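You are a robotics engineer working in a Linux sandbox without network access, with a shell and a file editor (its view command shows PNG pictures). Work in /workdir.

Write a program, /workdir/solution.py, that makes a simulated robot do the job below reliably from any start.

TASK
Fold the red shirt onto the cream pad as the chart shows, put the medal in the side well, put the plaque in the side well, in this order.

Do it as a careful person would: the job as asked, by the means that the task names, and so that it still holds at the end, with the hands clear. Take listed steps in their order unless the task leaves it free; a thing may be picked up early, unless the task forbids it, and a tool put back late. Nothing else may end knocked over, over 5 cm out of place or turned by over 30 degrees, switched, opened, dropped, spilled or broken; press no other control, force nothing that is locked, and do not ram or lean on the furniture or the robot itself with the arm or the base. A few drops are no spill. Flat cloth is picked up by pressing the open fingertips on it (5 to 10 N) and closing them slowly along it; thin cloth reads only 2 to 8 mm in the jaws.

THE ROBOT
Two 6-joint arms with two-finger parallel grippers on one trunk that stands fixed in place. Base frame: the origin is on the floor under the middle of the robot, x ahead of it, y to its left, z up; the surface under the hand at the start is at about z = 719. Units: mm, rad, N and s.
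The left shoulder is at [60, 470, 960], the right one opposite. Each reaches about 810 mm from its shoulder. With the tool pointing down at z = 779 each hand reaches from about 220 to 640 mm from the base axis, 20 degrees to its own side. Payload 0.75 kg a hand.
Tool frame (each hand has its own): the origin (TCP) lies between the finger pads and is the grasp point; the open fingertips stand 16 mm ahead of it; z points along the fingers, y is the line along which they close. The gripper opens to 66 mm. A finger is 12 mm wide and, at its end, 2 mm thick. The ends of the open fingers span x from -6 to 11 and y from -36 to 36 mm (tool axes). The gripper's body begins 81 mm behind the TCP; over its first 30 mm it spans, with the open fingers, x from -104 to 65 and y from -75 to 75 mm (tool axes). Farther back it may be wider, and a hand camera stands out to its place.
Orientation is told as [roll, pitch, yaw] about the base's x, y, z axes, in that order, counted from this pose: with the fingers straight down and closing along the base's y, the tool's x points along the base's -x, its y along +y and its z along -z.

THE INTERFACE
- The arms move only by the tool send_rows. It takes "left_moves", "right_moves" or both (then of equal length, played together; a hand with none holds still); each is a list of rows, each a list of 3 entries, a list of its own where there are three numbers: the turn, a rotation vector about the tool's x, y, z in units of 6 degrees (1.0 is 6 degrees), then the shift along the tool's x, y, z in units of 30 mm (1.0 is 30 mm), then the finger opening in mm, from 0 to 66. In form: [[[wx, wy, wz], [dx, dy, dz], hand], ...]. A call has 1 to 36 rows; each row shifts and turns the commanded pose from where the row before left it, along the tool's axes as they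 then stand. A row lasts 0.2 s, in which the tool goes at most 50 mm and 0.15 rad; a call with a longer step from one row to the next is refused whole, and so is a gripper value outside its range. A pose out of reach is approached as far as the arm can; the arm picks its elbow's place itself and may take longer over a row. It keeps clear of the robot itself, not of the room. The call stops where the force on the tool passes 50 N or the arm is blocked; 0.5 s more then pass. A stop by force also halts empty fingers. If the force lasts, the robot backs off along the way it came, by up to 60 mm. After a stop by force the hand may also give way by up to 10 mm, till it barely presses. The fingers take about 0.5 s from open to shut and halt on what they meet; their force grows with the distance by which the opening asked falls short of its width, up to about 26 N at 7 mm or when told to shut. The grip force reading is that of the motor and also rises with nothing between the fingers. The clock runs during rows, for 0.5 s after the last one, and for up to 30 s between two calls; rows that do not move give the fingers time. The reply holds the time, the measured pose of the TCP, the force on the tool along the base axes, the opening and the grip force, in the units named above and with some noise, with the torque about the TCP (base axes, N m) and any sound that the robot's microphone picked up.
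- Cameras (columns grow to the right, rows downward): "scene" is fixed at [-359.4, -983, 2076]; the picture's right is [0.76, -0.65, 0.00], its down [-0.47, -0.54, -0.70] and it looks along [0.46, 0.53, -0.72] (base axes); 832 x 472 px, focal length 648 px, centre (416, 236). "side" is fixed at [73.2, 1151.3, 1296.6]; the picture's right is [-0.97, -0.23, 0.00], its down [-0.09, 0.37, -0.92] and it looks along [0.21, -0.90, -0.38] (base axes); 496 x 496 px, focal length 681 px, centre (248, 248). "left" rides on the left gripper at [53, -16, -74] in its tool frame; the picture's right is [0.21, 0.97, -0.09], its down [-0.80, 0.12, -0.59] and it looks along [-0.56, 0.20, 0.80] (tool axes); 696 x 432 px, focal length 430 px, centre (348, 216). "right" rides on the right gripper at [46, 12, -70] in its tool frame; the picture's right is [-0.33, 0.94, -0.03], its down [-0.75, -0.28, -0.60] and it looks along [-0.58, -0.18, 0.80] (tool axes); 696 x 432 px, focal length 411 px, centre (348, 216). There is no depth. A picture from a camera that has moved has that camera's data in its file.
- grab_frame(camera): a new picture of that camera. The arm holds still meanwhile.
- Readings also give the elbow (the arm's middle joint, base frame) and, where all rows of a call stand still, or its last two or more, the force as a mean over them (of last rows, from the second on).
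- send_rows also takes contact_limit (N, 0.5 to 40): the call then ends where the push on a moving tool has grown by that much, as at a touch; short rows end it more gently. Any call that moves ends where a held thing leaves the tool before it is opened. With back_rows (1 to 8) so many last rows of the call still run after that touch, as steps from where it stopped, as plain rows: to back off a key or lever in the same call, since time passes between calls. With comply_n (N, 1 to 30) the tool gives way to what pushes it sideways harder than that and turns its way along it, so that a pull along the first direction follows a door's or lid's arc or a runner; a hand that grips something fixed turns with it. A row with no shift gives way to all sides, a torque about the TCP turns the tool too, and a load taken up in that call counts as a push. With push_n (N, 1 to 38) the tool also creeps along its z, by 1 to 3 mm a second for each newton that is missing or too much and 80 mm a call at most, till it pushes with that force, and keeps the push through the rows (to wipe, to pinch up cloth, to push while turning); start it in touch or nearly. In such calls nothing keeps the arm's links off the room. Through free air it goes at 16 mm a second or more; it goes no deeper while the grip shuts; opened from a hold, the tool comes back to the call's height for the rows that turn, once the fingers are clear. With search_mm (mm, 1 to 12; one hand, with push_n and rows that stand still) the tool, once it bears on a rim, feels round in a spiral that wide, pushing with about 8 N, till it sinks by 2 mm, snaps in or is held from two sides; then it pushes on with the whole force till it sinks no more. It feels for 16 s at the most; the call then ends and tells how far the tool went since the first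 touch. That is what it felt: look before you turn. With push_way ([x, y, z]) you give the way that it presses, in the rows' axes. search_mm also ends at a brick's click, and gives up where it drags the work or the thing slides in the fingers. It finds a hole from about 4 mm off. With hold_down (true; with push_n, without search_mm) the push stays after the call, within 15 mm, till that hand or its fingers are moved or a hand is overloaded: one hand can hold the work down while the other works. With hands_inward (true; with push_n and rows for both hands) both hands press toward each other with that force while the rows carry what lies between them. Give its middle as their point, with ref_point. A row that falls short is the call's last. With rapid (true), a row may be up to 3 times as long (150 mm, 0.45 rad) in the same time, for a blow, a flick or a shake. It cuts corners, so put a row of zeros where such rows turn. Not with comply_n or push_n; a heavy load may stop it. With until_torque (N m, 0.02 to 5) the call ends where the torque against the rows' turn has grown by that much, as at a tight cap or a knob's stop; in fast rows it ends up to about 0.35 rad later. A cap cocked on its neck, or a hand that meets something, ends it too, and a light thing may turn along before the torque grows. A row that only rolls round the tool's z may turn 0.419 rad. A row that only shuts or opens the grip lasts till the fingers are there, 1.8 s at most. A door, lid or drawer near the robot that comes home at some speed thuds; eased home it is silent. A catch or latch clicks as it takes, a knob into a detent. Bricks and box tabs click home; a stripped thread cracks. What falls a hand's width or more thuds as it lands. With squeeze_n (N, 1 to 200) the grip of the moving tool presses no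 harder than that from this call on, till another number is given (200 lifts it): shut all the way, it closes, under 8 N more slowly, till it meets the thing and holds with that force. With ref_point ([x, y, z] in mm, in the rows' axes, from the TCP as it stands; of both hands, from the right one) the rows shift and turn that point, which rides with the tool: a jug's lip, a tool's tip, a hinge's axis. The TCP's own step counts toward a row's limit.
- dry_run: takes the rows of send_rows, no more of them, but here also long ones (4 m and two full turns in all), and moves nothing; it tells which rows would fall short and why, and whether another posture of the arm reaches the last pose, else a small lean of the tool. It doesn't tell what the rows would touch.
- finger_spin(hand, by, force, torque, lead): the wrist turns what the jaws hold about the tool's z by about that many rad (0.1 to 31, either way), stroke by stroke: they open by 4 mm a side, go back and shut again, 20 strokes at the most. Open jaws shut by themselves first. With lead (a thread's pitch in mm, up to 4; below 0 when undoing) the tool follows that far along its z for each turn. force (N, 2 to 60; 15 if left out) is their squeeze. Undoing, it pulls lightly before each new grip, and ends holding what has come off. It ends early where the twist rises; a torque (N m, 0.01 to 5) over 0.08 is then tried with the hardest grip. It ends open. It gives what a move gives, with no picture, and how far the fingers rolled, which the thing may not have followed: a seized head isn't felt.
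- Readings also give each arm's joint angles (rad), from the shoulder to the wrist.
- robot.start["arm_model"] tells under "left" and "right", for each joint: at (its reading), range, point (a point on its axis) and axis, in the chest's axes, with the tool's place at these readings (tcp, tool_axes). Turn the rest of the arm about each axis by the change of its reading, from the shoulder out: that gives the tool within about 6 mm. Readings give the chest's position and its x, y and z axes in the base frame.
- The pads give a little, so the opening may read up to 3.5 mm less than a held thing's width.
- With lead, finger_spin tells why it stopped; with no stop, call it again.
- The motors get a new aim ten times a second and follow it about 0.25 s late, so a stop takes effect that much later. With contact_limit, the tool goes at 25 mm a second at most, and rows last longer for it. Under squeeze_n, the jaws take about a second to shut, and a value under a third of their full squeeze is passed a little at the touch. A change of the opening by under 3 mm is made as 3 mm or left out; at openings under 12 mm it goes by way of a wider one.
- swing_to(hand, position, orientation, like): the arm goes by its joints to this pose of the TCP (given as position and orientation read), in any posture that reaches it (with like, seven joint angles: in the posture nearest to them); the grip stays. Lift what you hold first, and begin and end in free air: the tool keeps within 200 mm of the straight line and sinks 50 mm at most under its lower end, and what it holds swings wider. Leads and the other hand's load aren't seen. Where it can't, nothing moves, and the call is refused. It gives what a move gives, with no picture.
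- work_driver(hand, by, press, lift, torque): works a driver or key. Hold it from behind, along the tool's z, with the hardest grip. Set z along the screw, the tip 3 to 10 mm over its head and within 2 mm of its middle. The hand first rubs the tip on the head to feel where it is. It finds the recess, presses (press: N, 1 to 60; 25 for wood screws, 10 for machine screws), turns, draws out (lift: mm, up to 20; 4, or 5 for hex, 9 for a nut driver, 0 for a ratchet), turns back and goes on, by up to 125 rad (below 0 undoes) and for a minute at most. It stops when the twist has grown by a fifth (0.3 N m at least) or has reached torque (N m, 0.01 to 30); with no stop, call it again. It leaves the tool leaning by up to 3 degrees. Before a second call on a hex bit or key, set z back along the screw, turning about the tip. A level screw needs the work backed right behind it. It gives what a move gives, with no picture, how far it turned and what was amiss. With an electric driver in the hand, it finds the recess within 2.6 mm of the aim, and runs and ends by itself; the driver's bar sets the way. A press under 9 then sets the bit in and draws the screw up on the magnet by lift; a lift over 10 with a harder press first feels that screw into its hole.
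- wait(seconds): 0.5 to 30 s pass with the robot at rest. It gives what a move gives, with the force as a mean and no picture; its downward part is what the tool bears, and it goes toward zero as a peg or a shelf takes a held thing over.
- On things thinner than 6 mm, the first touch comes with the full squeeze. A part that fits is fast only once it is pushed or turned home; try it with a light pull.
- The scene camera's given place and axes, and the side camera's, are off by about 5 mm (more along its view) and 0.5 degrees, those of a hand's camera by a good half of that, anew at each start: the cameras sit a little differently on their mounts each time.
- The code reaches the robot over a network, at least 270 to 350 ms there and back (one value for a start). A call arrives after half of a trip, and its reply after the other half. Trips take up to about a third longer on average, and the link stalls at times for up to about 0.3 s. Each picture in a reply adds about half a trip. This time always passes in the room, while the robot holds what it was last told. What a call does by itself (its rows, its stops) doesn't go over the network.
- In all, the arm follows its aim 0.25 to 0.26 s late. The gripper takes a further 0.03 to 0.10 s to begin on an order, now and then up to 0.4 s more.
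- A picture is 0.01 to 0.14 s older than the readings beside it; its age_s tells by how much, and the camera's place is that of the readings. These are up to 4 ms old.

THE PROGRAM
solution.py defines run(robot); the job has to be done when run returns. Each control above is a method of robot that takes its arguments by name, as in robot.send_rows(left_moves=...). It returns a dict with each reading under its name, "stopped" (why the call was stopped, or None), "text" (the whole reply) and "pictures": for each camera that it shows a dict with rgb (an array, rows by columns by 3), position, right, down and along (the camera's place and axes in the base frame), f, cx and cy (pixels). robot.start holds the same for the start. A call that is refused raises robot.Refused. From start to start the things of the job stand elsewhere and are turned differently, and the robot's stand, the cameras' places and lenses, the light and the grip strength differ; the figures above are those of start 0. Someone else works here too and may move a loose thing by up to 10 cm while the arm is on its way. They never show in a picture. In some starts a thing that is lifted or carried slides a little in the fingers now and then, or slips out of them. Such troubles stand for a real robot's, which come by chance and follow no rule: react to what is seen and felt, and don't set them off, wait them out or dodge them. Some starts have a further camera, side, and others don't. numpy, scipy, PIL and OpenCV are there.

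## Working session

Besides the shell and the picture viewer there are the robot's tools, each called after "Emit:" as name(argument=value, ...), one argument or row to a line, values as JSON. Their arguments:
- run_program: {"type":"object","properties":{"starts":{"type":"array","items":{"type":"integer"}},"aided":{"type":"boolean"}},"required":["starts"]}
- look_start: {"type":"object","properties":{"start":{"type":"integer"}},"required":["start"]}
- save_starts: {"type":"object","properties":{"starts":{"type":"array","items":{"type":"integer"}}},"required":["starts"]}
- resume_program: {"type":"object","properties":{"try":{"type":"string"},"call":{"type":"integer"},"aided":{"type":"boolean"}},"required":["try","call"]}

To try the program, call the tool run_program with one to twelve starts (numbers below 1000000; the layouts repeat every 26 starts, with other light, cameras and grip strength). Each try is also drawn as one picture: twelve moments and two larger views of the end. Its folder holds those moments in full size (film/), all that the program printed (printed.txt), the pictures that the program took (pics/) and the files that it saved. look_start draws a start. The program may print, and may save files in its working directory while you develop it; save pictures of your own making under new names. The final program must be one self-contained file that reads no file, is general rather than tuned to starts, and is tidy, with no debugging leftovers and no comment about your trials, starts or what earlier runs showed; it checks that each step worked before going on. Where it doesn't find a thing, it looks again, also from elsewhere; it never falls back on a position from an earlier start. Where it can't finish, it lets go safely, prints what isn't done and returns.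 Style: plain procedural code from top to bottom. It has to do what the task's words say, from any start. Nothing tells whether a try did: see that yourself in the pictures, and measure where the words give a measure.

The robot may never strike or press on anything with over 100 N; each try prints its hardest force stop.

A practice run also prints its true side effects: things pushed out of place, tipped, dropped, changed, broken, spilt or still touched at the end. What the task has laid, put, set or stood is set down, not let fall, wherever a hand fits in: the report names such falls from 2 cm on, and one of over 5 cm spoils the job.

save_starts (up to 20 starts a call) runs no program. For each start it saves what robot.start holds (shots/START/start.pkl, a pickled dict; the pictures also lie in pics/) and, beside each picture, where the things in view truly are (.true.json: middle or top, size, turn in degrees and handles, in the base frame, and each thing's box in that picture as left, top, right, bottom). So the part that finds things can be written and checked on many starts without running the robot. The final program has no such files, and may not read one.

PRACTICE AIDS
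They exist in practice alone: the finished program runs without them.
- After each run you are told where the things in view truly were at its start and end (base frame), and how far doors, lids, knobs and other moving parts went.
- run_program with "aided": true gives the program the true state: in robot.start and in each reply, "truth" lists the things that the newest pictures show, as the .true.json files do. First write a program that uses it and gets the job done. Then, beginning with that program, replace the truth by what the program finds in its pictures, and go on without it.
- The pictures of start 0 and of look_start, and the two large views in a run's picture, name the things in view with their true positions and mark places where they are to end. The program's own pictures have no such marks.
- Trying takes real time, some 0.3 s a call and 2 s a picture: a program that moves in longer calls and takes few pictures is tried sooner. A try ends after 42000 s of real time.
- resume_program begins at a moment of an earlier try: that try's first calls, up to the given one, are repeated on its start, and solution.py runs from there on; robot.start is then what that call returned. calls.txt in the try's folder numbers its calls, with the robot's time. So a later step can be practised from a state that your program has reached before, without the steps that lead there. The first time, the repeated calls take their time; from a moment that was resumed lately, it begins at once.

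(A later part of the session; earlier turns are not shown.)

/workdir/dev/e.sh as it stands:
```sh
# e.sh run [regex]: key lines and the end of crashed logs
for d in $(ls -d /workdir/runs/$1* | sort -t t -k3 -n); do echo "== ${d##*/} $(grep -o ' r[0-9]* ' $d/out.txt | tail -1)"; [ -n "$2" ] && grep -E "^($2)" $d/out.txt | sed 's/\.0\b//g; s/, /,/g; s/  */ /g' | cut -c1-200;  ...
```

Emit:
run_program(
  starts=[0,1,3,5,7,8,10,12,17,20,22,24],
  aided=true,
)

```text
start 0: the program ran to its end; ended at 357 s after 194 calls; force stops 0; side effects: none; picture: runs/047_start0/film.png
truly, at the start (base frame, mm): red shirt middle [338.0, -97.0, 741.0], its own corners (two of the hem, then the upper outer ends) [[286.0, -117.0, 722.0], [342.0, -92.0, 721.0], [366.0, -161.0, 720.0], [302.0, 21.0, 721.0]], the middle of its top edge [386.0, -65.0, 721.0], 22% lying open; medal middle [260.0, -348.0, 728.0], turned -116.0 degrees; side well top [426.0, 289.0, 725.0], turned -94.0 degrees; plaque middle [420.0, -305.0, 728.0], turned 114.0 degrees; shadow box middle [434.0, 399.0, 735.0], turned -94.0 degrees; folding chart middle [847.0, -248.0, 852.0], turned -98.0 degrees
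truly, at the end (base frame, mm): red shirt middle [429.0, 430.0, 752.0], its own corners (two of the hem, then the upper outer ends) [[532.0, 489.0, 742.0], [492.0, 405.0, 745.0], [414.0, 377.0, 746.0], [462.0, 506.0, 742.0]], the middle of its top edge [546.0, 403.0, 739.0], 27% lying open; medal middle [268.0, -481.0, 728.0], turned -98.0 degrees; side well top [426.0, 289.0, 725.0], turned -94.0 degrees; plaque middle [374.0, -495.0, 728.0], turned 83.0 degrees; pad middle [437.0, 442.0, 733.0]; shadow box middle [434.0, 399.0, 735.0], turned -94.0 degrees; spray bottle trigger middle [496.0, -743.0, 1084.0], turned to -0.0 degrees (shut 0.0, open 20.0); spray bottle middle [517.0, -772.0, 994.0], turned -54.0 degrees; large picture frame middle [717.0, 412.0, 726.0], turned 85.0 degrees; grey frame glass middle [717.0, 412.0, 726.0], turned 85.0 degrees; spotted backing board middle [717.0, 412.0, 723.0], turned 85.0 degrees
truly, parts that move: spray bottle trigger turns from 0 (shut) to 20 (open) degrees: -0 at the start, -0 to -0 on the way, -0 at the end; white frame strut turns from 0 (shut) to 38 (open) degrees: 38.4 at the start, 38.4 to 38.4 on the way, 38.4 at the end

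start 1: the program ran to its end; ended at 371 s after 204 calls; force stops 0; side effects: none; picture: runs/047_start1/film.png
truly, at the start (base frame, mm): red shirt middle [354.0, -26.0, 742.0], its own corners (two of the hem, then the upper outer ends) [[301.0, -45.0, 723.0], [358.0, -21.0, 722.0], [380.0, -91.0, 721.0], [321.0, 92.0, 721.0]], the middle of its top edge [403.0, 4.0, 722.0], 22% lying open; medal middle [426.0, -229.0, 730.0], turned -90.0 degrees; side well top [427.0, 333.0, 726.0], turned -92.0 degrees; plaque middle [267.0, -283.0, 729.0], turned 63.0 degrees
truly, at the end (base frame, mm): red shirt middle [435.0, 471.0, 753.0], its own corners (two of the hem, then the upper outer ends) [[539.0, 556.0, 746.0], [536.0, 442.0, 749.0], [417.0, 406.0, 749.0], [449.0, 508.0, 749.0]], the middle of its top edge [542.0, 486.0, 748.0], 30% lying open; medal middle [266.0, -435.0, 730.0], turned -96.0 degrees; side well top [427.0, 333.0, 726.0], turned -92.0 degrees; plaque middle [374.0, -447.0, 729.0], turned 85.0 degrees; pad middle [431.0, 486.0, 734.0]; shadow box middle [430.0, 443.0, 736.0], turned -92.0 degrees
truly, parts that move: white frame strut turns from 0 (shut) to 38 (open) degrees: 38.4 at the start, 38.4 to 38.4 on the way, 38.4 at the end

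start 3: the program ran to its end; ended at 233 s after 125 calls; force stops 0; side effects: none; picture: runs/047_start3/film.png
truly, at the start (base frame, mm): red shirt middle [361.0, -196.0, 749.0], its own corners (two of the hem, then the upper outer ends) [[306.0, -208.0, 730.0], [366.0, -191.0, 729.0], [379.0, -263.0, 729.0], [342.0, -74.0, 729.0]], the middle of its top edge [413.0, -171.0, 729.0], 22% lying open; medal middle [348.0, -421.0, 736.0], turned -106.0 degrees; side well top [385.0, 168.0, 733.0], turned -92.0 degrees; plaque middle [464.0, -389.0, 736.0], turned -51.0 degrees; shadow box middle [389.0, 278.0, 743.0], turned -92.0 degrees; pad middle [391.0, 321.0, 741.0]
truly, at the end (base frame, mm): red shirt middle [426.0, -206.0, 735.0], its own corners (two of the hem, then the upper outer ends) [[338.0, 26.0, 733.0], [543.0, -11.0, 729.0], [619.0, -298.0, 736.0], [425.0, -293.0, 745.0]], the middle of its top edge [389.0, -395.0, 729.0], 76% lying open; medal middle [293.0, -564.0, 736.0], turned -89.0 degrees; side well top [385.0, 168.0, 733.0], turned -92.0 degrees; plaque middle [399.0, -558.0, 736.0], turned -88.0 degrees; pad middle [391.0, 321.0, 741.0]; shadow box middle [389.0, 278.0, 743.0], turned -92.0 degrees; large picture frame middle [673.0, 390.0, 735.0], turned 94.0 degrees; grey frame glass middle [673.0, 390.0, 734.0], turned 94.0 degrees; spotted backing board middle [673.0, 390.0, 732.0], turned 94.0 degrees
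truly, parts that move: white frame strut turns from 0 (shut) to 38 (open) degrees: 38.4 at the start, 38.4 to 38.4 on the way, 38.4 at the end; spray bottle trigger turns from 0 (shut) to 20 (open) degrees: -0 at the start, -0 to -0 on the way, -0 at the end
crashed

start 5: the program ran to its end; ended at 392 s after 206 calls; force stops 0; side effects: none; picture: runs/047_start5/film.png
truly, at the start (base frame, mm): red shirt middle [400.0, 58.0, 735.0], its own corners (two of the hem, then the upper outer ends) [[347.0, 41.0, 716.0], [405.0, 63.0, 715.0], [425.0, -7.0, 714.0], [370.0, 177.0, 715.0]], the middle of its top edge [450.0, 87.0, 715.0], 22% lying open; medal middle [268.0, -232.0, 723.0], turned -74.0 degrees; side well top [491.0, 334.0, 719.0], turned -103.0 degrees; plaque middle [396.0, -284.0, 722.0], turned -86.0 degrees
truly, at the end (base frame, mm): red shirt middle [518.0, 474.0, 744.0], its own corners (two of the hem, then the upper outer ends) [[627.0, 494.0, 742.0], [615.0, 443.0, 746.0], [499.0, 368.0, 750.0], [554.0, 460.0, 740.0]], the middle of its top edge [615.0, 442.0, 750.0], 28% lying open; medal middle [262.0, -414.0, 723.0], turned -103.0 degrees; side well top [491.0, 334.0, 719.0], turned -103.0 degrees; plaque middle [367.0, -435.0, 722.0], turned -102.0 degrees; spray bottle trigger middle [472.0, -702.0, 1079.0], turned to -0.0 degrees (shut 0.0, open 20.0); pad middle [526.0, 483.0, 727.0]; shadow box middle [516.0, 441.0, 729.0], turned -103.0 degrees; spray bottle middle [477.0, -738.0, 988.0], turned -82.0 degrees
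truly, parts that move: spray bottle trigger turns from 0 (shut) to 20 (open) degrees: -0 at the start, -0 to -0 on the way, -0 at the end; white frame strut turns from 0 (shut) to 38 (open) degrees: 38.4 at the start, 38.4 to 38.4 on the way, 38.4 at the end

start 7: the program ran to its end; ended at 389 s after 206 calls; force stops 0; side effects: none; picture: runs/047_start7/film.png
truly, at the start (base frame, mm): red shirt middle [350.0, 160.0, 738.0], its own corners (two of the hem, then the upper outer ends) [[295.0, 149.0, 719.0], [355.0, 165.0, 717.0], [367.0, 92.0, 717.0], [334.0, 282.0, 717.0]], the middle of its top edge [403.0, 183.0, 718.0], 22% lying open; medal middle [244.0, -200.0, 726.0], turned -119.0 degrees; side well top [393.0, 459.0, 722.0], turned -99.0 degrees; plaque middle [400.0, -154.0, 725.0], turned 161.0 degrees; shadow box middle [411.0, 568.0, 732.0], turned -99.0 degrees; pad middle [418.0, 611.0, 730.0]
truly, at the end (base frame, mm): red shirt middle [411.0, 595.0, 749.0], its own corners (two of the hem, then the upper outer ends) [[526.0, 624.0, 750.0], [493.0, 581.0, 740.0], [423.0, 506.0, 753.0], [406.0, 561.0, 764.0]], the middle of its top edge [517.0, 593.0, 741.0], 27% lying open; medal middle [267.0, -313.0, 726.0], turned -99.0 degrees; plaque middle [371.0, -327.0, 725.0], turned 82.0 degrees; spray bottle middle [560.0, -674.0, 991.0], turned -4.0 degrees; pad middle [418.0, 611.0, 730.0]; shadow box middle [411.0, 568.0, 732.0], turned -99.0 degrees
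truly, parts that move: white frame strut turns from 0 (shut) to 38 (open) degrees: 38.4 at the start, 38.4 to 38.4 on the way, 38.4 at the end

start 8: the program ran to its end; ended at 387 s after 203 calls; force stops 0; side effects: none; picture: runs/047_start8/film.png
truly, at the start (base frame, mm): red shirt middle [399.0, -20.0, 746.0], its own corners (two of the hem, then the upper outer ends) [[344.0, -24.0, 727.0], [405.0, -16.0, 726.0], [408.0, -90.0, 726.0], [400.0, 103.0, 726.0]], the middle of its top edge [455.0, -4.0, 726.0], 22% lying open; medal middle [324.0, -254.0, 735.0], turned -107.0 degrees; side well top [395.0, 351.0, 730.0], turned -89.0 degrees; plaque middle [437.0, -257.0, 733.0], turned -157.0 degrees; shadow box middle [392.0, 461.0, 740.0], turned -89.0 degrees
truly, at the end (base frame, mm): red shirt middle [384.0, 489.0, 756.0], its own corners (two of the hem, then the upper outer ends) [[496.0, 492.0, 754.0], [493.0, 443.0, 754.0], [425.0, 520.0, 753.0], [346.0, 487.0, 758.0]], the middle of its top edge [479.0, 494.0, 754.0], 29% lying open; medal middle [282.0, -428.0, 735.0], turned 179.0 degrees; plaque middle [387.0, -426.0, 733.0], turned 90.0 degrees; pad middle [391.0, 504.0, 738.0]; shadow box middle [392.0, 461.0, 740.0], turned -89.0 degrees
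truly, parts that move: spray bottle trigger turns from 0 (shut) to 20 (open) degrees: -0 at the start, -0 to -0 on the way, -0 at the end; white frame strut turns from 0 (shut) to 38 (open) degrees: 38.4 at the start, 38.4 to 38.4 on the way, 38.4 at the end

start 10: the program ran to its end; ended at 380 s after 200 calls; force stops 0; side effects: none; picture: runs/047_start10/film.png
truly, at the start (base frame, mm): red shirt middle [467.0, 54.0, 734.0], its own corners (two of the hem, then the upper outer ends) [[420.0, 24.0, 715.0], [470.0, 60.0, 714.0], [507.0, -3.0, 713.0], [408.0, 162.0, 714.0]], the middle of its top edge [507.0, 94.0, 714.0], 22% lying open; medal middle [409.0, -233.0, 723.0], turned -64.0 degrees; side well top [412.0, 411.0, 718.0], turned -70.0 degrees; plaque middle [588.0, -181.0, 721.0], turned 99.0 degrees; shadow box middle [374.0, 514.0, 728.0], turned -70.0 degrees; pad middle [359.0, 555.0, 726.0]
truly, at the end (base frame, mm): red shirt middle [355.0, 545.0, 742.0], its own corners (two of the hem, then the upper outer ends) [[448.0, 597.0, 740.0], [470.0, 537.0, 740.0], [410.0, 552.0, 735.0], [342.0, 575.0, 740.0]], the middle of its top edge [447.0, 582.0, 740.0], 28% lying open; medal middle [386.0, -369.0, 723.0], turned -81.0 degrees; side well top [412.0, 411.0, 718.0], turned -70.0 degrees; plaque middle [491.0, -351.0, 721.0], turned -81.0 degrees; pad middle [358.0, 555.0, 726.0]; shadow box middle [374.0, 514.0, 728.0], turned -70.0 degrees
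truly, parts that move: spray bottle trigger turns from 0 (shut) to 20 (open) degrees: -0 at the start, -0 to -0 on the way, -0 at the end; white frame strut turns from 0 (shut) to 38 (open) degrees: 38.4 at the start, 38.4 to 38.4 on the way, 38.4 at the end

start 12: the program ran to its end; ended at 367 s after 198 calls; force stops 0; side effects: none; picture: runs/047_start12/film.png
truly, at the start (base frame, mm): red shirt middle [414.0, 35.0, 749.0], its own corners (two of the hem, then the upper outer ends) [[363.0, 13.0, 730.0], [419.0, 41.0, 729.0], [446.0, -28.0, 729.0], [373.0, 151.0, 729.0]], the middle of its top edge [461.0, 69.0, 729.0], 22% lying open; medal middle [425.0, -251.0, 736.0], turned -93.0 degrees; side well top [476.0, 341.0, 734.0], turned -100.0 degrees; plaque middle [254.0, -218.0, 736.0], turned -84.0 degrees; shadow box middle [495.0, 450.0, 744.0], turned -100.0 degrees; pad middle [502.0, 492.0, 742.0]
truly, at the end (base frame, mm): red shirt middle [487.0, 474.0, 758.0], its own corners (two of the hem, then the upper outer ends) [[604.0, 478.0, 759.0], [570.0, 389.0, 762.0], [512.0, 447.0, 751.0], [441.0, 495.0, 757.0]], the middle of its top edge [589.0, 475.0, 755.0], 29% lying open; medal middle [273.0, -372.0, 736.0], turned -104.0 degrees; side well top [476.0, 341.0, 734.0], turned -100.0 degrees; plaque middle [379.0, -394.0, 736.0], turned -101.0 degrees; spray bottle middle [504.0, -678.0, 1002.0], turned -57.0 degrees; pad middle [502.0, 492.0, 742.0]; shadow box middle [495.0, 450.0, 744.0], turned -100.0 degrees
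truly, parts that move: white frame strut turns from 0 (shut) to 38 (open) degrees: 38.4 at the start, 38.4 to 38.4 on the way, 38.4 at the end

start 17: the program ran to its end; ended at 376 s after 201 calls; force stops 0; side effects: none; picture: runs/047_start17/film.png
truly, at the start (base frame, mm): red shirt middle [491.0, 34.0, 747.0], its own corners (two of the hem, then the upper outer ends) [[458.0, -11.0, 728.0], [492.0, 41.0, 727.0], [550.0, -4.0, 726.0], [397.0, 113.0, 727.0]], the middle of its top edge [514.0, 87.0, 727.0], 22% lying open; medal middle [444.0, -271.0, 736.0], turned -47.0 degrees; side well top [402.0, 383.0, 731.0], turned -73.0 degrees; plaque middle [649.0, -212.0, 734.0], turned 84.0 degrees
truly, at the end (base frame, mm): red shirt middle [361.0, 534.0, 755.0], its own corners (two of the hem, then the upper outer ends) [[455.0, 597.0, 754.0], [478.0, 548.0, 764.0], [355.0, 474.0, 753.0], [413.0, 510.0, 762.0]], the middle of its top edge [456.0, 560.0, 752.0], 26% lying open; medal middle [464.0, -377.0, 736.0], turned -76.0 degrees; plaque middle [565.0, -352.0, 734.0], turned -76.0 degrees; pad middle [358.0, 530.0, 739.0]; shadow box middle [370.0, 489.0, 741.0], turned -73.0 degrees
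truly, parts that move: spray bottle trigger turns from 0 (shut) to 20 (open) degrees: -0 at the start, -0 to -0 on the way, -0 at the end; white frame strut turns from 0 (shut) to 38 (open) degrees: 38.4 at the start, 38.4 to 38.4 on the way, 38.4 at the end

start 20: the program ran to its end; ended at 232 s after 119 calls; force stops 0; side effects: none; picture: runs/047_start20/film.png
truly, at the start (base frame, mm): red shirt middle [392.0, -164.0, 735.0], its own corners (two of the hem, then the upper outer ends) [[336.0, -162.0, 716.0], [398.0, -161.0, 715.0], [392.0, -234.0, 714.0], [406.0, -42.0, 715.0]], the middle of its top edge [449.0, -155.0, 715.0], 22% lying open; medal middle [351.0, -366.0, 722.0], turned -94.0 degrees; side well top [519.0, 235.0, 719.0], turned -101.0 degrees; plaque middle [482.0, -394.0, 721.0], turned 78.0 degrees
truly, at the end (base frame, mm): red shirt middle [440.0, -130.0, 719.0], its own corners (two of the hem, then the upper outer ends) [[382.0, 124.0, 720.0], [598.0, 41.0, 715.0], [614.0, -270.0, 724.0], [423.0, -229.0, 734.0]], the middle of its top edge [360.0, -309.0, 715.0], 77% lying open; medal middle [261.0, -518.0, 722.0], turned -104.0 degrees; side well top [519.0, 235.0, 719.0], turned -101.0 degrees; plaque middle [360.0, -542.0, 721.0], turned 78.0 degrees; pad middle [548.0, 386.0, 727.0]; shadow box middle [540.0, 344.0, 729.0], turned -101.0 degrees
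truly, parts that move: spray bottle trigger turns from 0 (shut) to 20 (open) degrees: -0 at the start, -0 to -0 on the way, -0 at the end
crashed

start 22: the program ran to its end; ended at 378 s after 208 calls; force stops 0; side effects: none; picture: runs/047_start22/film.png
truly, at the start (base frame, mm): red shirt middle [394.0, -115.0, 747.0], its own corners (two of the hem, then the upper outer ends) [[340.0, -129.0, 728.0], [399.0, -110.0, 727.0], [415.0, -181.0, 727.0], [371.0, 6.0, 727.0]], the middle of its top edge [446.0, -88.0, 727.0], 22% lying open; medal middle [222.0, -353.0, 735.0], turned -83.0 degrees; side well top [433.0, 174.0, 731.0], turned -95.0 degrees; plaque middle [333.0, -424.0, 735.0], turned 118.0 degrees; shadow box middle [442.0, 284.0, 741.0], turned -95.0 degrees
truly, at the end (base frame, mm): red shirt middle [438.0, 322.0, 760.0], its own corners (two of the hem, then the upper outer ends) [[555.0, 366.0, 749.0], [508.0, 306.0, 753.0], [490.0, 293.0, 757.0], [449.0, 274.0, 775.0]], the middle of its top edge [540.0, 341.0, 752.0], 25% lying open; medal middle [274.0, -516.0, 735.0], turned -100.0 degrees; side well top [433.0, 174.0, 731.0], turned -95.0 degrees; plaque middle [383.0, -537.0, 735.0], turned 81.0 degrees; pad middle [446.0, 327.0, 739.0]; shadow box middle [442.0, 284.0, 741.0], turned -95.0 degrees; spray bottle middle [470.0, -823.0, 1000.0], turned -76.0 degrees
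Carrying the plaque: a move was stopped in row 5 (right hand): the held thing left the tool; the commanded pose is now the measured one

start 24: the program ran to its end; ended at 356 s after 193 calls; force stops 0; side effects: none; picture: runs/047_start24/film.png
truly, at the start (base frame, mm): red shirt middle [517.0, 45.0, 735.0], its own corners (two of the hem, then the upper outer ends) [[466.0, 22.0, 716.0], [521.0, 51.0, 715.0], [549.0, -17.0, 715.0], [473.0, 160.0, 715.0]], the middle of its top edge [563.0, 80.0, 715.0], 22% lying open; medal middle [389.0, -242.0, 722.0], turned -114.0 degrees; side well top [562.0, 307.0, 719.0], turned -93.0 degrees; plaque middle [538.0, -277.0, 722.0], turned -96.0 degrees
truly, at the end (base frame, mm): red shirt middle [582.0, 455.0, 743.0], its own corners (two of the hem, then the upper outer ends) [[685.0, 502.0, 748.0], [678.0, 426.0, 743.0], [616.0, 403.0, 743.0], [614.0, 509.0, 742.0]], the middle of its top edge [674.0, 450.0, 740.0], 27% lying open; medal middle [328.0, -434.0, 722.0], turned 173.0 degrees; side well top [562.0, 307.0, 719.0], turned -93.0 degrees; plaque middle [428.0, -445.0, 722.0], turned -95.0 degrees; pad middle [570.0, 460.0, 727.0]; shadow box middle [568.0, 417.0, 729.0], turned -93.0 degrees; large picture frame middle [833.0, 464.0, 721.0], turned 87.0 degrees; grey frame glass middle [833.0, 464.0, 720.0], turned 87.0 degrees; spotted backing board middle [833.0, 464.0, 718.0], turned 87.0 degrees
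truly, parts that move: white frame strut turns from 0 (shut) to 38 (open) degrees: 38.5 at the start, 38.5 to 38.5 on the way, 38.5 at the end
```

```bash
cd /workdir && sh dev/e.sh 047 'variant|pull|span' && python3 dev/l.py 047 'fold_near_si|lay_acr' 1.9 6 && cp tmp/m.png tmp/m0.png && python3 dev/n.py 047 1.6 4 && cp tmp/m.png tmp/m1.png
```

```text
== 047_start0  r1526 
variant 0 135 -165
pull 46.195149035135614 [ 67.91 151. ]
span 375.70645004388723
== 047_start1  r1560 
variant 1 135 -195
pull 55.549854926241665 [ 67.84 150.85]
span 366.0183848135729
== 047_start3  r 
variant 3 135 -165
pull 89.31304094871552 [ 68. 153.72]
span 380.5605566879995
#125 shot 42 right fold_far_side/see_cloth/look S [[338,26,733],[543,-11,729],[619,-298,736],[425,-293,745],[389,-395,729]] top 765
far [273.02 -42.67   0.05] collar 93.95788675634304 D,B [[304.0, -0.0], [330.0, -267.0]] [[68.0, 66.0], [271.0, 19.0], [334.0, -271.0], [141.0, -257.0], [100.0, -357.0]]
<run_path>.Trouble: a place to grip is out of reach
== 047_start5  r1543 
variant 5 118 -165
pull 64.76744914293556 [ 67.93 152.4 ]
span 374.6617276206599
== 047_start7  r1651 
variant 7 118 -165
pull 43.683418644069434 [ 67.86 150.39]
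span 373.2026472767305
== 047_start8  r1659 
variant 8 135 -195
pull 54.04947298257184 [ 67.79 150.65]
span 367.0269736858306
== 047_start10  r1621 
variant 10 135 -165
pull 48.452728415156685 [ 67.97 154.71]
span 375.300682014913
== 047_start12  r1592 
variant 12 118 -195
pull 58.407432139111506 [ 67.81 150.83]
span 373.19697547678624
== 047_start17  r1612 
variant 17 118 -195
pull 90 [ 67.93 155.37]
span 382.2292893674875
== 047_start20  r 
variant 20 135 -195
pull 87.1254139776762 [ 68. 153.44]
span 375.51166694066274
#119 shot 39 right fold_far_side/see_cloth/look S [[382,124,720],[598,41,715],[614,-270,724],[423,-229,734],[360,-309,715]] top 746
far [333.36  74.69  -0.12] collar 121.14704926224995 D,B [[302.0, -0.0], [334.0, -291.0]] [[42.0, 55.0], [267.0, -0.0], [321.0, -307.0], [127.0, -290.0], [74.0, -377.0]]
<run_path>.Trouble: a place to grip is out of reach
== 047_start22  r1627 
variant 22 118 -195
pull 90 [ 68. 153.6]
span 385.94570147564235
== 047_start24  r1603 
variant 24 118 -165
pull 84.36655524974731 [ 68. 152.92]
span 379.10931053134317
s/047_start0 0 135 -165 [288.2 125.    0. ] [[52, -9], [275, -66], [314, -352], [133, -347], [94, -437]]
s/047_start1 1 135 -195 [293.9 121.5   0. ] [[58, -9], [263, -65], [317, -327], [135, -345], [91, -433]]
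s/047_start3 3 135 -165 [273.9  36.4   0.1] [[63, -15], [265, -66], [321, -358], [128, -339], [85, -438]]
s/047_start5 5 118 -165 [300. 127.  -0.] [[44, -8], [229, 0], [287, -316], [126, -349], [102, -425]]
s/047_start7 7 118 -165 [346.8 186.7  -0.1] [[51, -5], [261, -36], [337, -344], [141, -320], [90, -429]]
s/047_start8 8 135 -195 [297. 113.   0.] [[64, 3], [236, 0], [330, -313], [134, -342], [108, -420]]
/047_start10 10 135 -165 [342.  150.5  -0. ] [[41, 1], [236, 3], [347, -335], [127, -345], [94, -419]]
/047_start12 12 118 -195 [289.9 120.5   0. ] [[49, 2], [249, -14], [344, -349], [139, -339], [89, -426]]
/047_start17 17 118 -195 [343.2 126.3   0.1] [[57, 7], [242, 13], [342, -314], [151, -340], [115, -411]]
/047_start20 20 135 -195 [329.4 138.3  -0.1] [[54, -10], [276, -75], [316, -384], [123, -359], [66, -443]]
/047_start22 22 118 -195 [286.3  55.2   0. ] [[50, -6], [271, -55], [321, -360], [153, -341], [76, -435]]
/047_start24 24 118 -165 [354.8 143.5  -0.1] [[45, -7], [246, -17], [342, -341], [132, -336], [91, -425]]
```

View /workdir/tmp/m0.png

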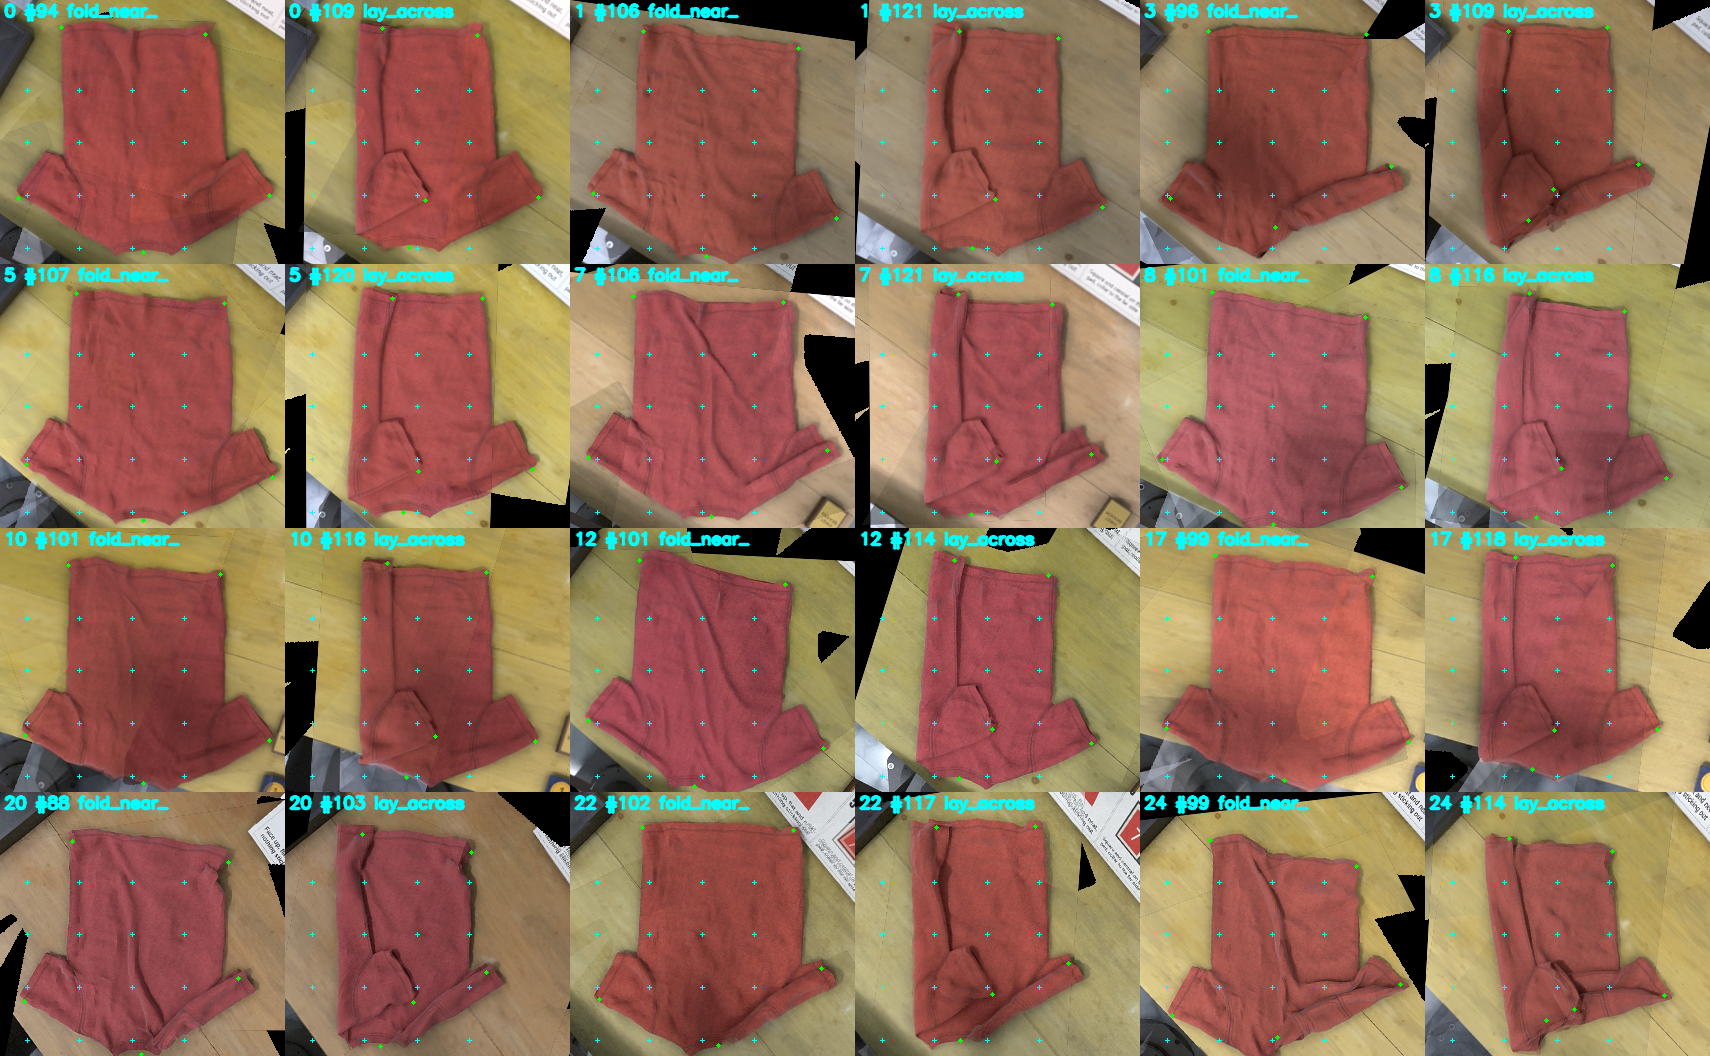

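View /workdir/tmp/m1.png

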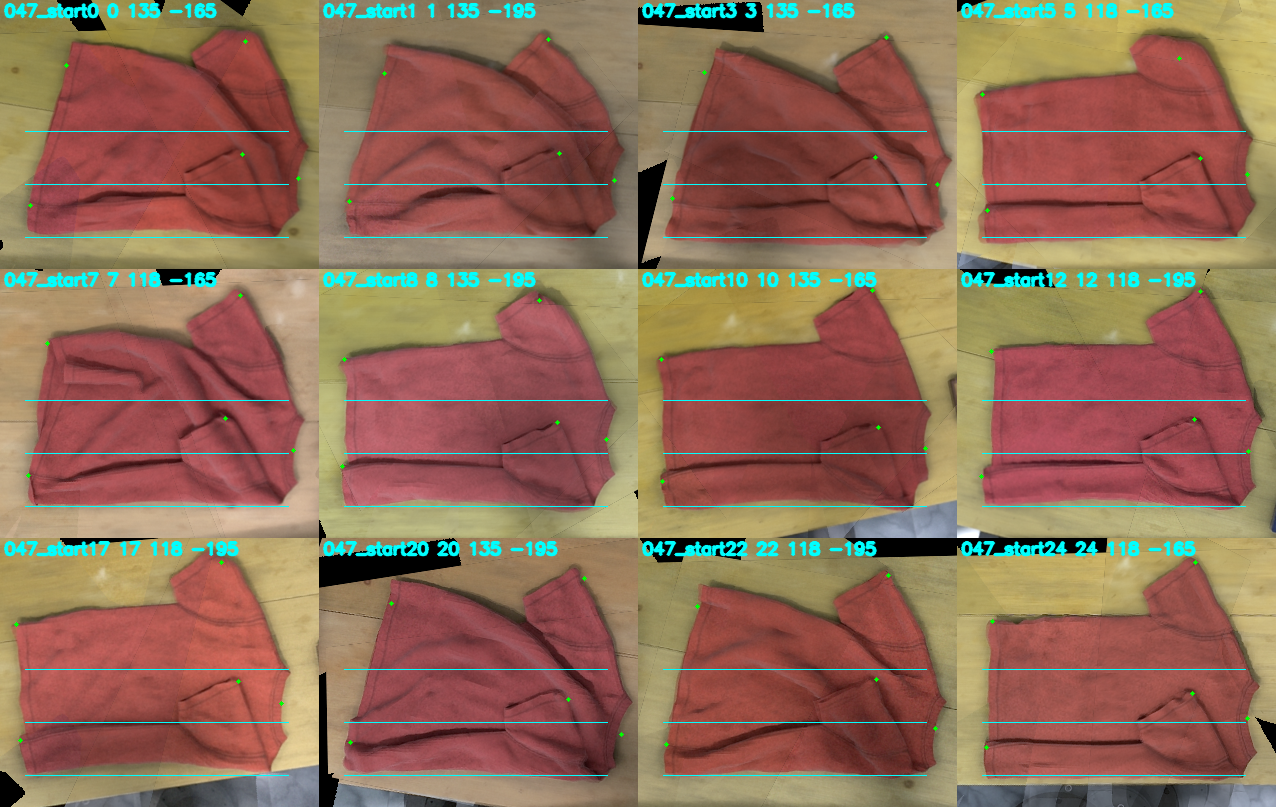

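```bash
cd /workdir && for s in 0 1 3 7 20 22 5 8 10 12 17 24; do echo "== $s"; grep -E 'lay_across/(move|pinch \|)' runs/047_start$s/out.txt | sed 's/\.0\b//g; s/, /,/g; s/  */ /g' | cut -d' ' -f4- | cut -c1-170; done; cat dev/z.py; ls runs/047_start0/pics | grep scene; python3 dev/z.py 047 'pics/*scene' '0:1' 4 400
```

```text
== 0
lay_across/pinch | l [607 159 5] e[ 4 -1 6] F[-4 2 3] w2.1 | r [264 3 0] e[2 2 6] F[-2 -3 6] w3.8 
lay_across/move | l [507 106 344] e[-1 -4 -1] F[ 0 0 -2] w2.1 | r [ 511 -264 345] e[1 1 0] F[-3 -2 -4] w3.5 
lay_across/move | l [304 108 15] e[ 0 -1 1] F[1 0 0] w2.1 | r [ 306 -269 14] e[ 0 -3 0] F[1 0 2] w3.5 
== 1
lay_across/pinch | l [609 156 7] e[ 5 -3 7] F[ 1 -2 3] w1.9 | r [272 15 4] e[4 2 7] F[-1 -4 9] w3.6 
lay_across/move | l [516 102 345] e[ 2 -3 0] F[ 2 -2 -2] w1.7 | r [ 515 -263 343] e[ 1 -2 -2] F[-4 -2 -2] w3.4 
lay_across/move | l [309 108 15] e[-1 3 1] F[ 0 -1 1] w1.6 | r [ 310 -259 15] e[0 2 1] F[2 1 2] w3.4 
== 3
lay_across/pinch | l [569 70 5] e[ 5 -3 6] F[-5 3 1] w1.8 | r [ 282 -177 3] e[5 0 7] F[-3 -5 18] w3.7 
lay_across/move | l [496 30 346] e[ 2 -5 1] F[ 2 -2 0] w1.8 | r [ 522 -340 345] e[2 5 0] F[-3 0 -2] w3.5 
lay_across/move | l [289 20 15] e[-2 -2 1] F[0 0 2] w1.8 | r [ 313 -362 18] e[-3 -4 4] F[0 0 2] w3.5 
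== 7
lay_across/pinch | l [606 147 8] e[ 6 -2 7] F[ 2 -1 2] w2.6 | r [259 4 4] e[2 1 7] F[-2 -5 8] w3.5 
lay_across/move | l [561 136 342] e[-1 -1 -3] F[ 2 -2 -1] w2.6 | r [ 502 -232 344] e[-2 0 -1] F[-3 -2 -3] w3.2 
lay_across/move | l [359 170 13] e[-1 1 -1] F[1 0 1] w2.6 | r [ 304 -203 16] e[ 2 -3 2] F[0 1 1] w3.2 
== 20
lay_across/pinch | l [600 145 6] e[ 4 -1 6] F[-4 2 1] w2 | r [321 -93 3] e[8 7 7] F[-1 -4 8] w3.5 
lay_across/move | l [543 98 329] e[ -4 -6 -16] F[ 3 -2 -1] w2 | r [ 518 -267 343] e[ 2 4 -2] F[-3 -1 -1] w3.2 
lay_across/move | l [351 122 37] e[ 7 1 23] F[0 0 1] w2 | r [ 310 -253 18] e[-2 0 4] F[1 0 1] w3.2 
== 22
lay_across/pinch | l [559 70 4] e[ 6 -3 6] F[ 2 -3 2] w2.3 | r [ 272 -182 3] e[7 2 7] F[-1 -4 19] w3.4 
lay_across/move | l [507 38 344] e[ 1 -3 -1] F[ 0 -1 -2] w2.3 | r [ 512 -340 344] e[ 2 -1 -1] F[-3 -1 -3] w3.2 
lay_across/move | l [302 41 15] e[-1 2 1] F[ 1 -1 1] w2.2 | r [ 304 -340 15] e[-2 1 1] F[0 0 0] w3.2 
== 5
lay_across/pinch | l [622 158 8] e[ 7 -3 8] F[1 0 0] w3.2 | r [273 22 1] e[3 6 6] F[-2 -4 3] w3.4 
lay_across/move | l [518 103 327] e[ -1 -2 -18] F[ 0 0 -2] w2.9 | r [ 513 -264 344] e[ 3 5 -1] F[-4 -1 -3] w3.2 
lay_across/move | l [319 109 38] e[ 4 -1 24] F[ 1 -1 1] w2.9 | r [ 305 -266 17] e[-1 -2 3] F[1 0 0] w3.2 
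== 8
lay_across/pinch | l [604 139 7] e[ 5 -4 7] F[-3 2 2] w3.1 | r [258 17 7] e[4 2 7] F[0 0 7] w3.6 
lay_across/move | l [522 95 347] e[ 5 -2 2] F[ 1 0 -1] w2.9 | r [ 520 -271 344] e[ 3 -1 -1] F[-4 -2 -2] w3.1 
lay_across/move | l [312 99 15] e[-1 2 1] F[0 0 1] w2.7 | r [ 310 -272 14] e[-3 -2 0] F[0 0 1] w3.1 
== 10
lay_across/pinch | l [610 148 5] e[ 7 -3 6] F[-5 1 3] w3.6 | r [270 -9 -3] e[4 5 4] F[-1 -3 2] w2.7 
lay_across/move | l [563 120 338] e[ 1 -6 -7] F[-1 0 -2] w3.6 | r [ 547 -245 347] e[1 4 2] F[-3 -1 -2] w2.4 
lay_across/move | l [358 134 21] e[0 0 7] F[1 0 1] w3.6 | r [ 342 -244 13] e[-1 -3 -1] F[1 1 1] w2.4 
== 12
lay_across/pinch | l [610 152 5] e[ 5 -2 7] F[1 0 3] w3.5 | r [263 21 3] e[5 2 6] F[-1 -4 11] w4.3 
lay_across/move | l [510 102 347] e[ 1 -3 2] F[ 0 0 -2] w3.4 | r [ 510 -266 339] e[ 0 3 -6] F[-3 -1 -3] w3.7 
lay_across/move | l [304 105 11] e[-1 1 -3] F[-1 0 1] w3.4 | r [ 304 -273 17] e[-2 -4 3] F[0 0 0] w3.5 
== 17
lay_across/pinch | l [632 193 6] e[ 5 -1 6] F[-5 4 4] w3.1 | r [285 27 -26] e[-1 1 1] F[-2 -4 2] w0.7 
lay_across/move | l [564 123 342] e[ 1 -3 -3] F[ 0 1 -2] w3.1 | r [ 593 -254 343] e[ 0 -2 -2] F[-4 -2 -3] w0.4 
lay_across/move | l [358 114 18] e[-2 2 4] F[ 0 -1 0] w2.9 | r [ 388 -267 14] e[0 1 0] F[1 0 2] w0.4 
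== 24
lay_across/pinch | l [623 174 8] e[ 5 -3 7] F[-2 1 3] w2.7 | r [ 371 -100 3] e[8 4 7] F[-1 -2 7] w3.9 
lay_across/move | l [575 98 341] e[ 4 -5 -4] F[ 0 0 -2] w2.7 | r [ 532 -270 344] e[ 4 4 -1] F[-4 -2 -2] w3.5 
lay_across/move | l [367 127 21] e[-2 2 7] F[0 1 1] w2.7 | r [ 323 -253 13] e[-3 -3 -1] F[1 1 1] w3.5 
# z.py run glob slice cols [size]: crops round the shirt, enlarged
import sys, glob, os, cv2, numpy as np
a=sys.argv; S=int(a[5]) if len(a)>5 else 450; ims=[]
for run in sorted(glob.glob(f'/workdir/runs/{a[1]}*')):
    fs=[f for f in sorted(glob.glob(run+'/'+a[2]+'.png')) if not os.path.basename(f).startswith('000')]
    for f in eval('fs['+a[3]+']'):
        im=cv2.imread(f); b,g,r=im.astype(float).transpose(2,0,1)+5
        m=cv2.morphologyEx(((r>1.6*g)&(r>1.5*b)&(g<1.45*b)).astype(np.uint8),cv2.MORPH_OPEN,np.ones((3,3)))
        n,l,st,_=cv2.connectedComponentsWithStats(cv2.dilate(m,np.ones((5,5))))
        if n<2: continue
        x,y,w,h,_=st[1+st[1:,4].argmax()]; s=max(w,h)*1.35+30
        k=S/s; M=np.array([[k,0,S/2-k*(x+w/2)],[0,k,S/2-k*(y+h/2)]])
        c=cv2.warpAffine(im,M,(S,S),flags=cv2.INTER_CUBIC); c=(255*(c/255.)**0.7).astype(np.uint8)
        cv2.putText(c,run.split('start')[-1]+' '+os.path.basename(f)[:-4],(4,18),0,0.6,(0,255,255),2,cv2.LINE_AA); ims.append(c)
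c=int(a[4])
while len(ims)%c: ims.append(0*ims[0])
cv2.imwrite('/workdir/tmp/m.png',np.vstack([np.hstack(ims[i:i+c]) for i in range(0,len(ims),c)])); print(len(ims))
000_scene.json
000_scene.png
143_scene.json
143_scene.png
194_scene.json
194_scene.png
12
```

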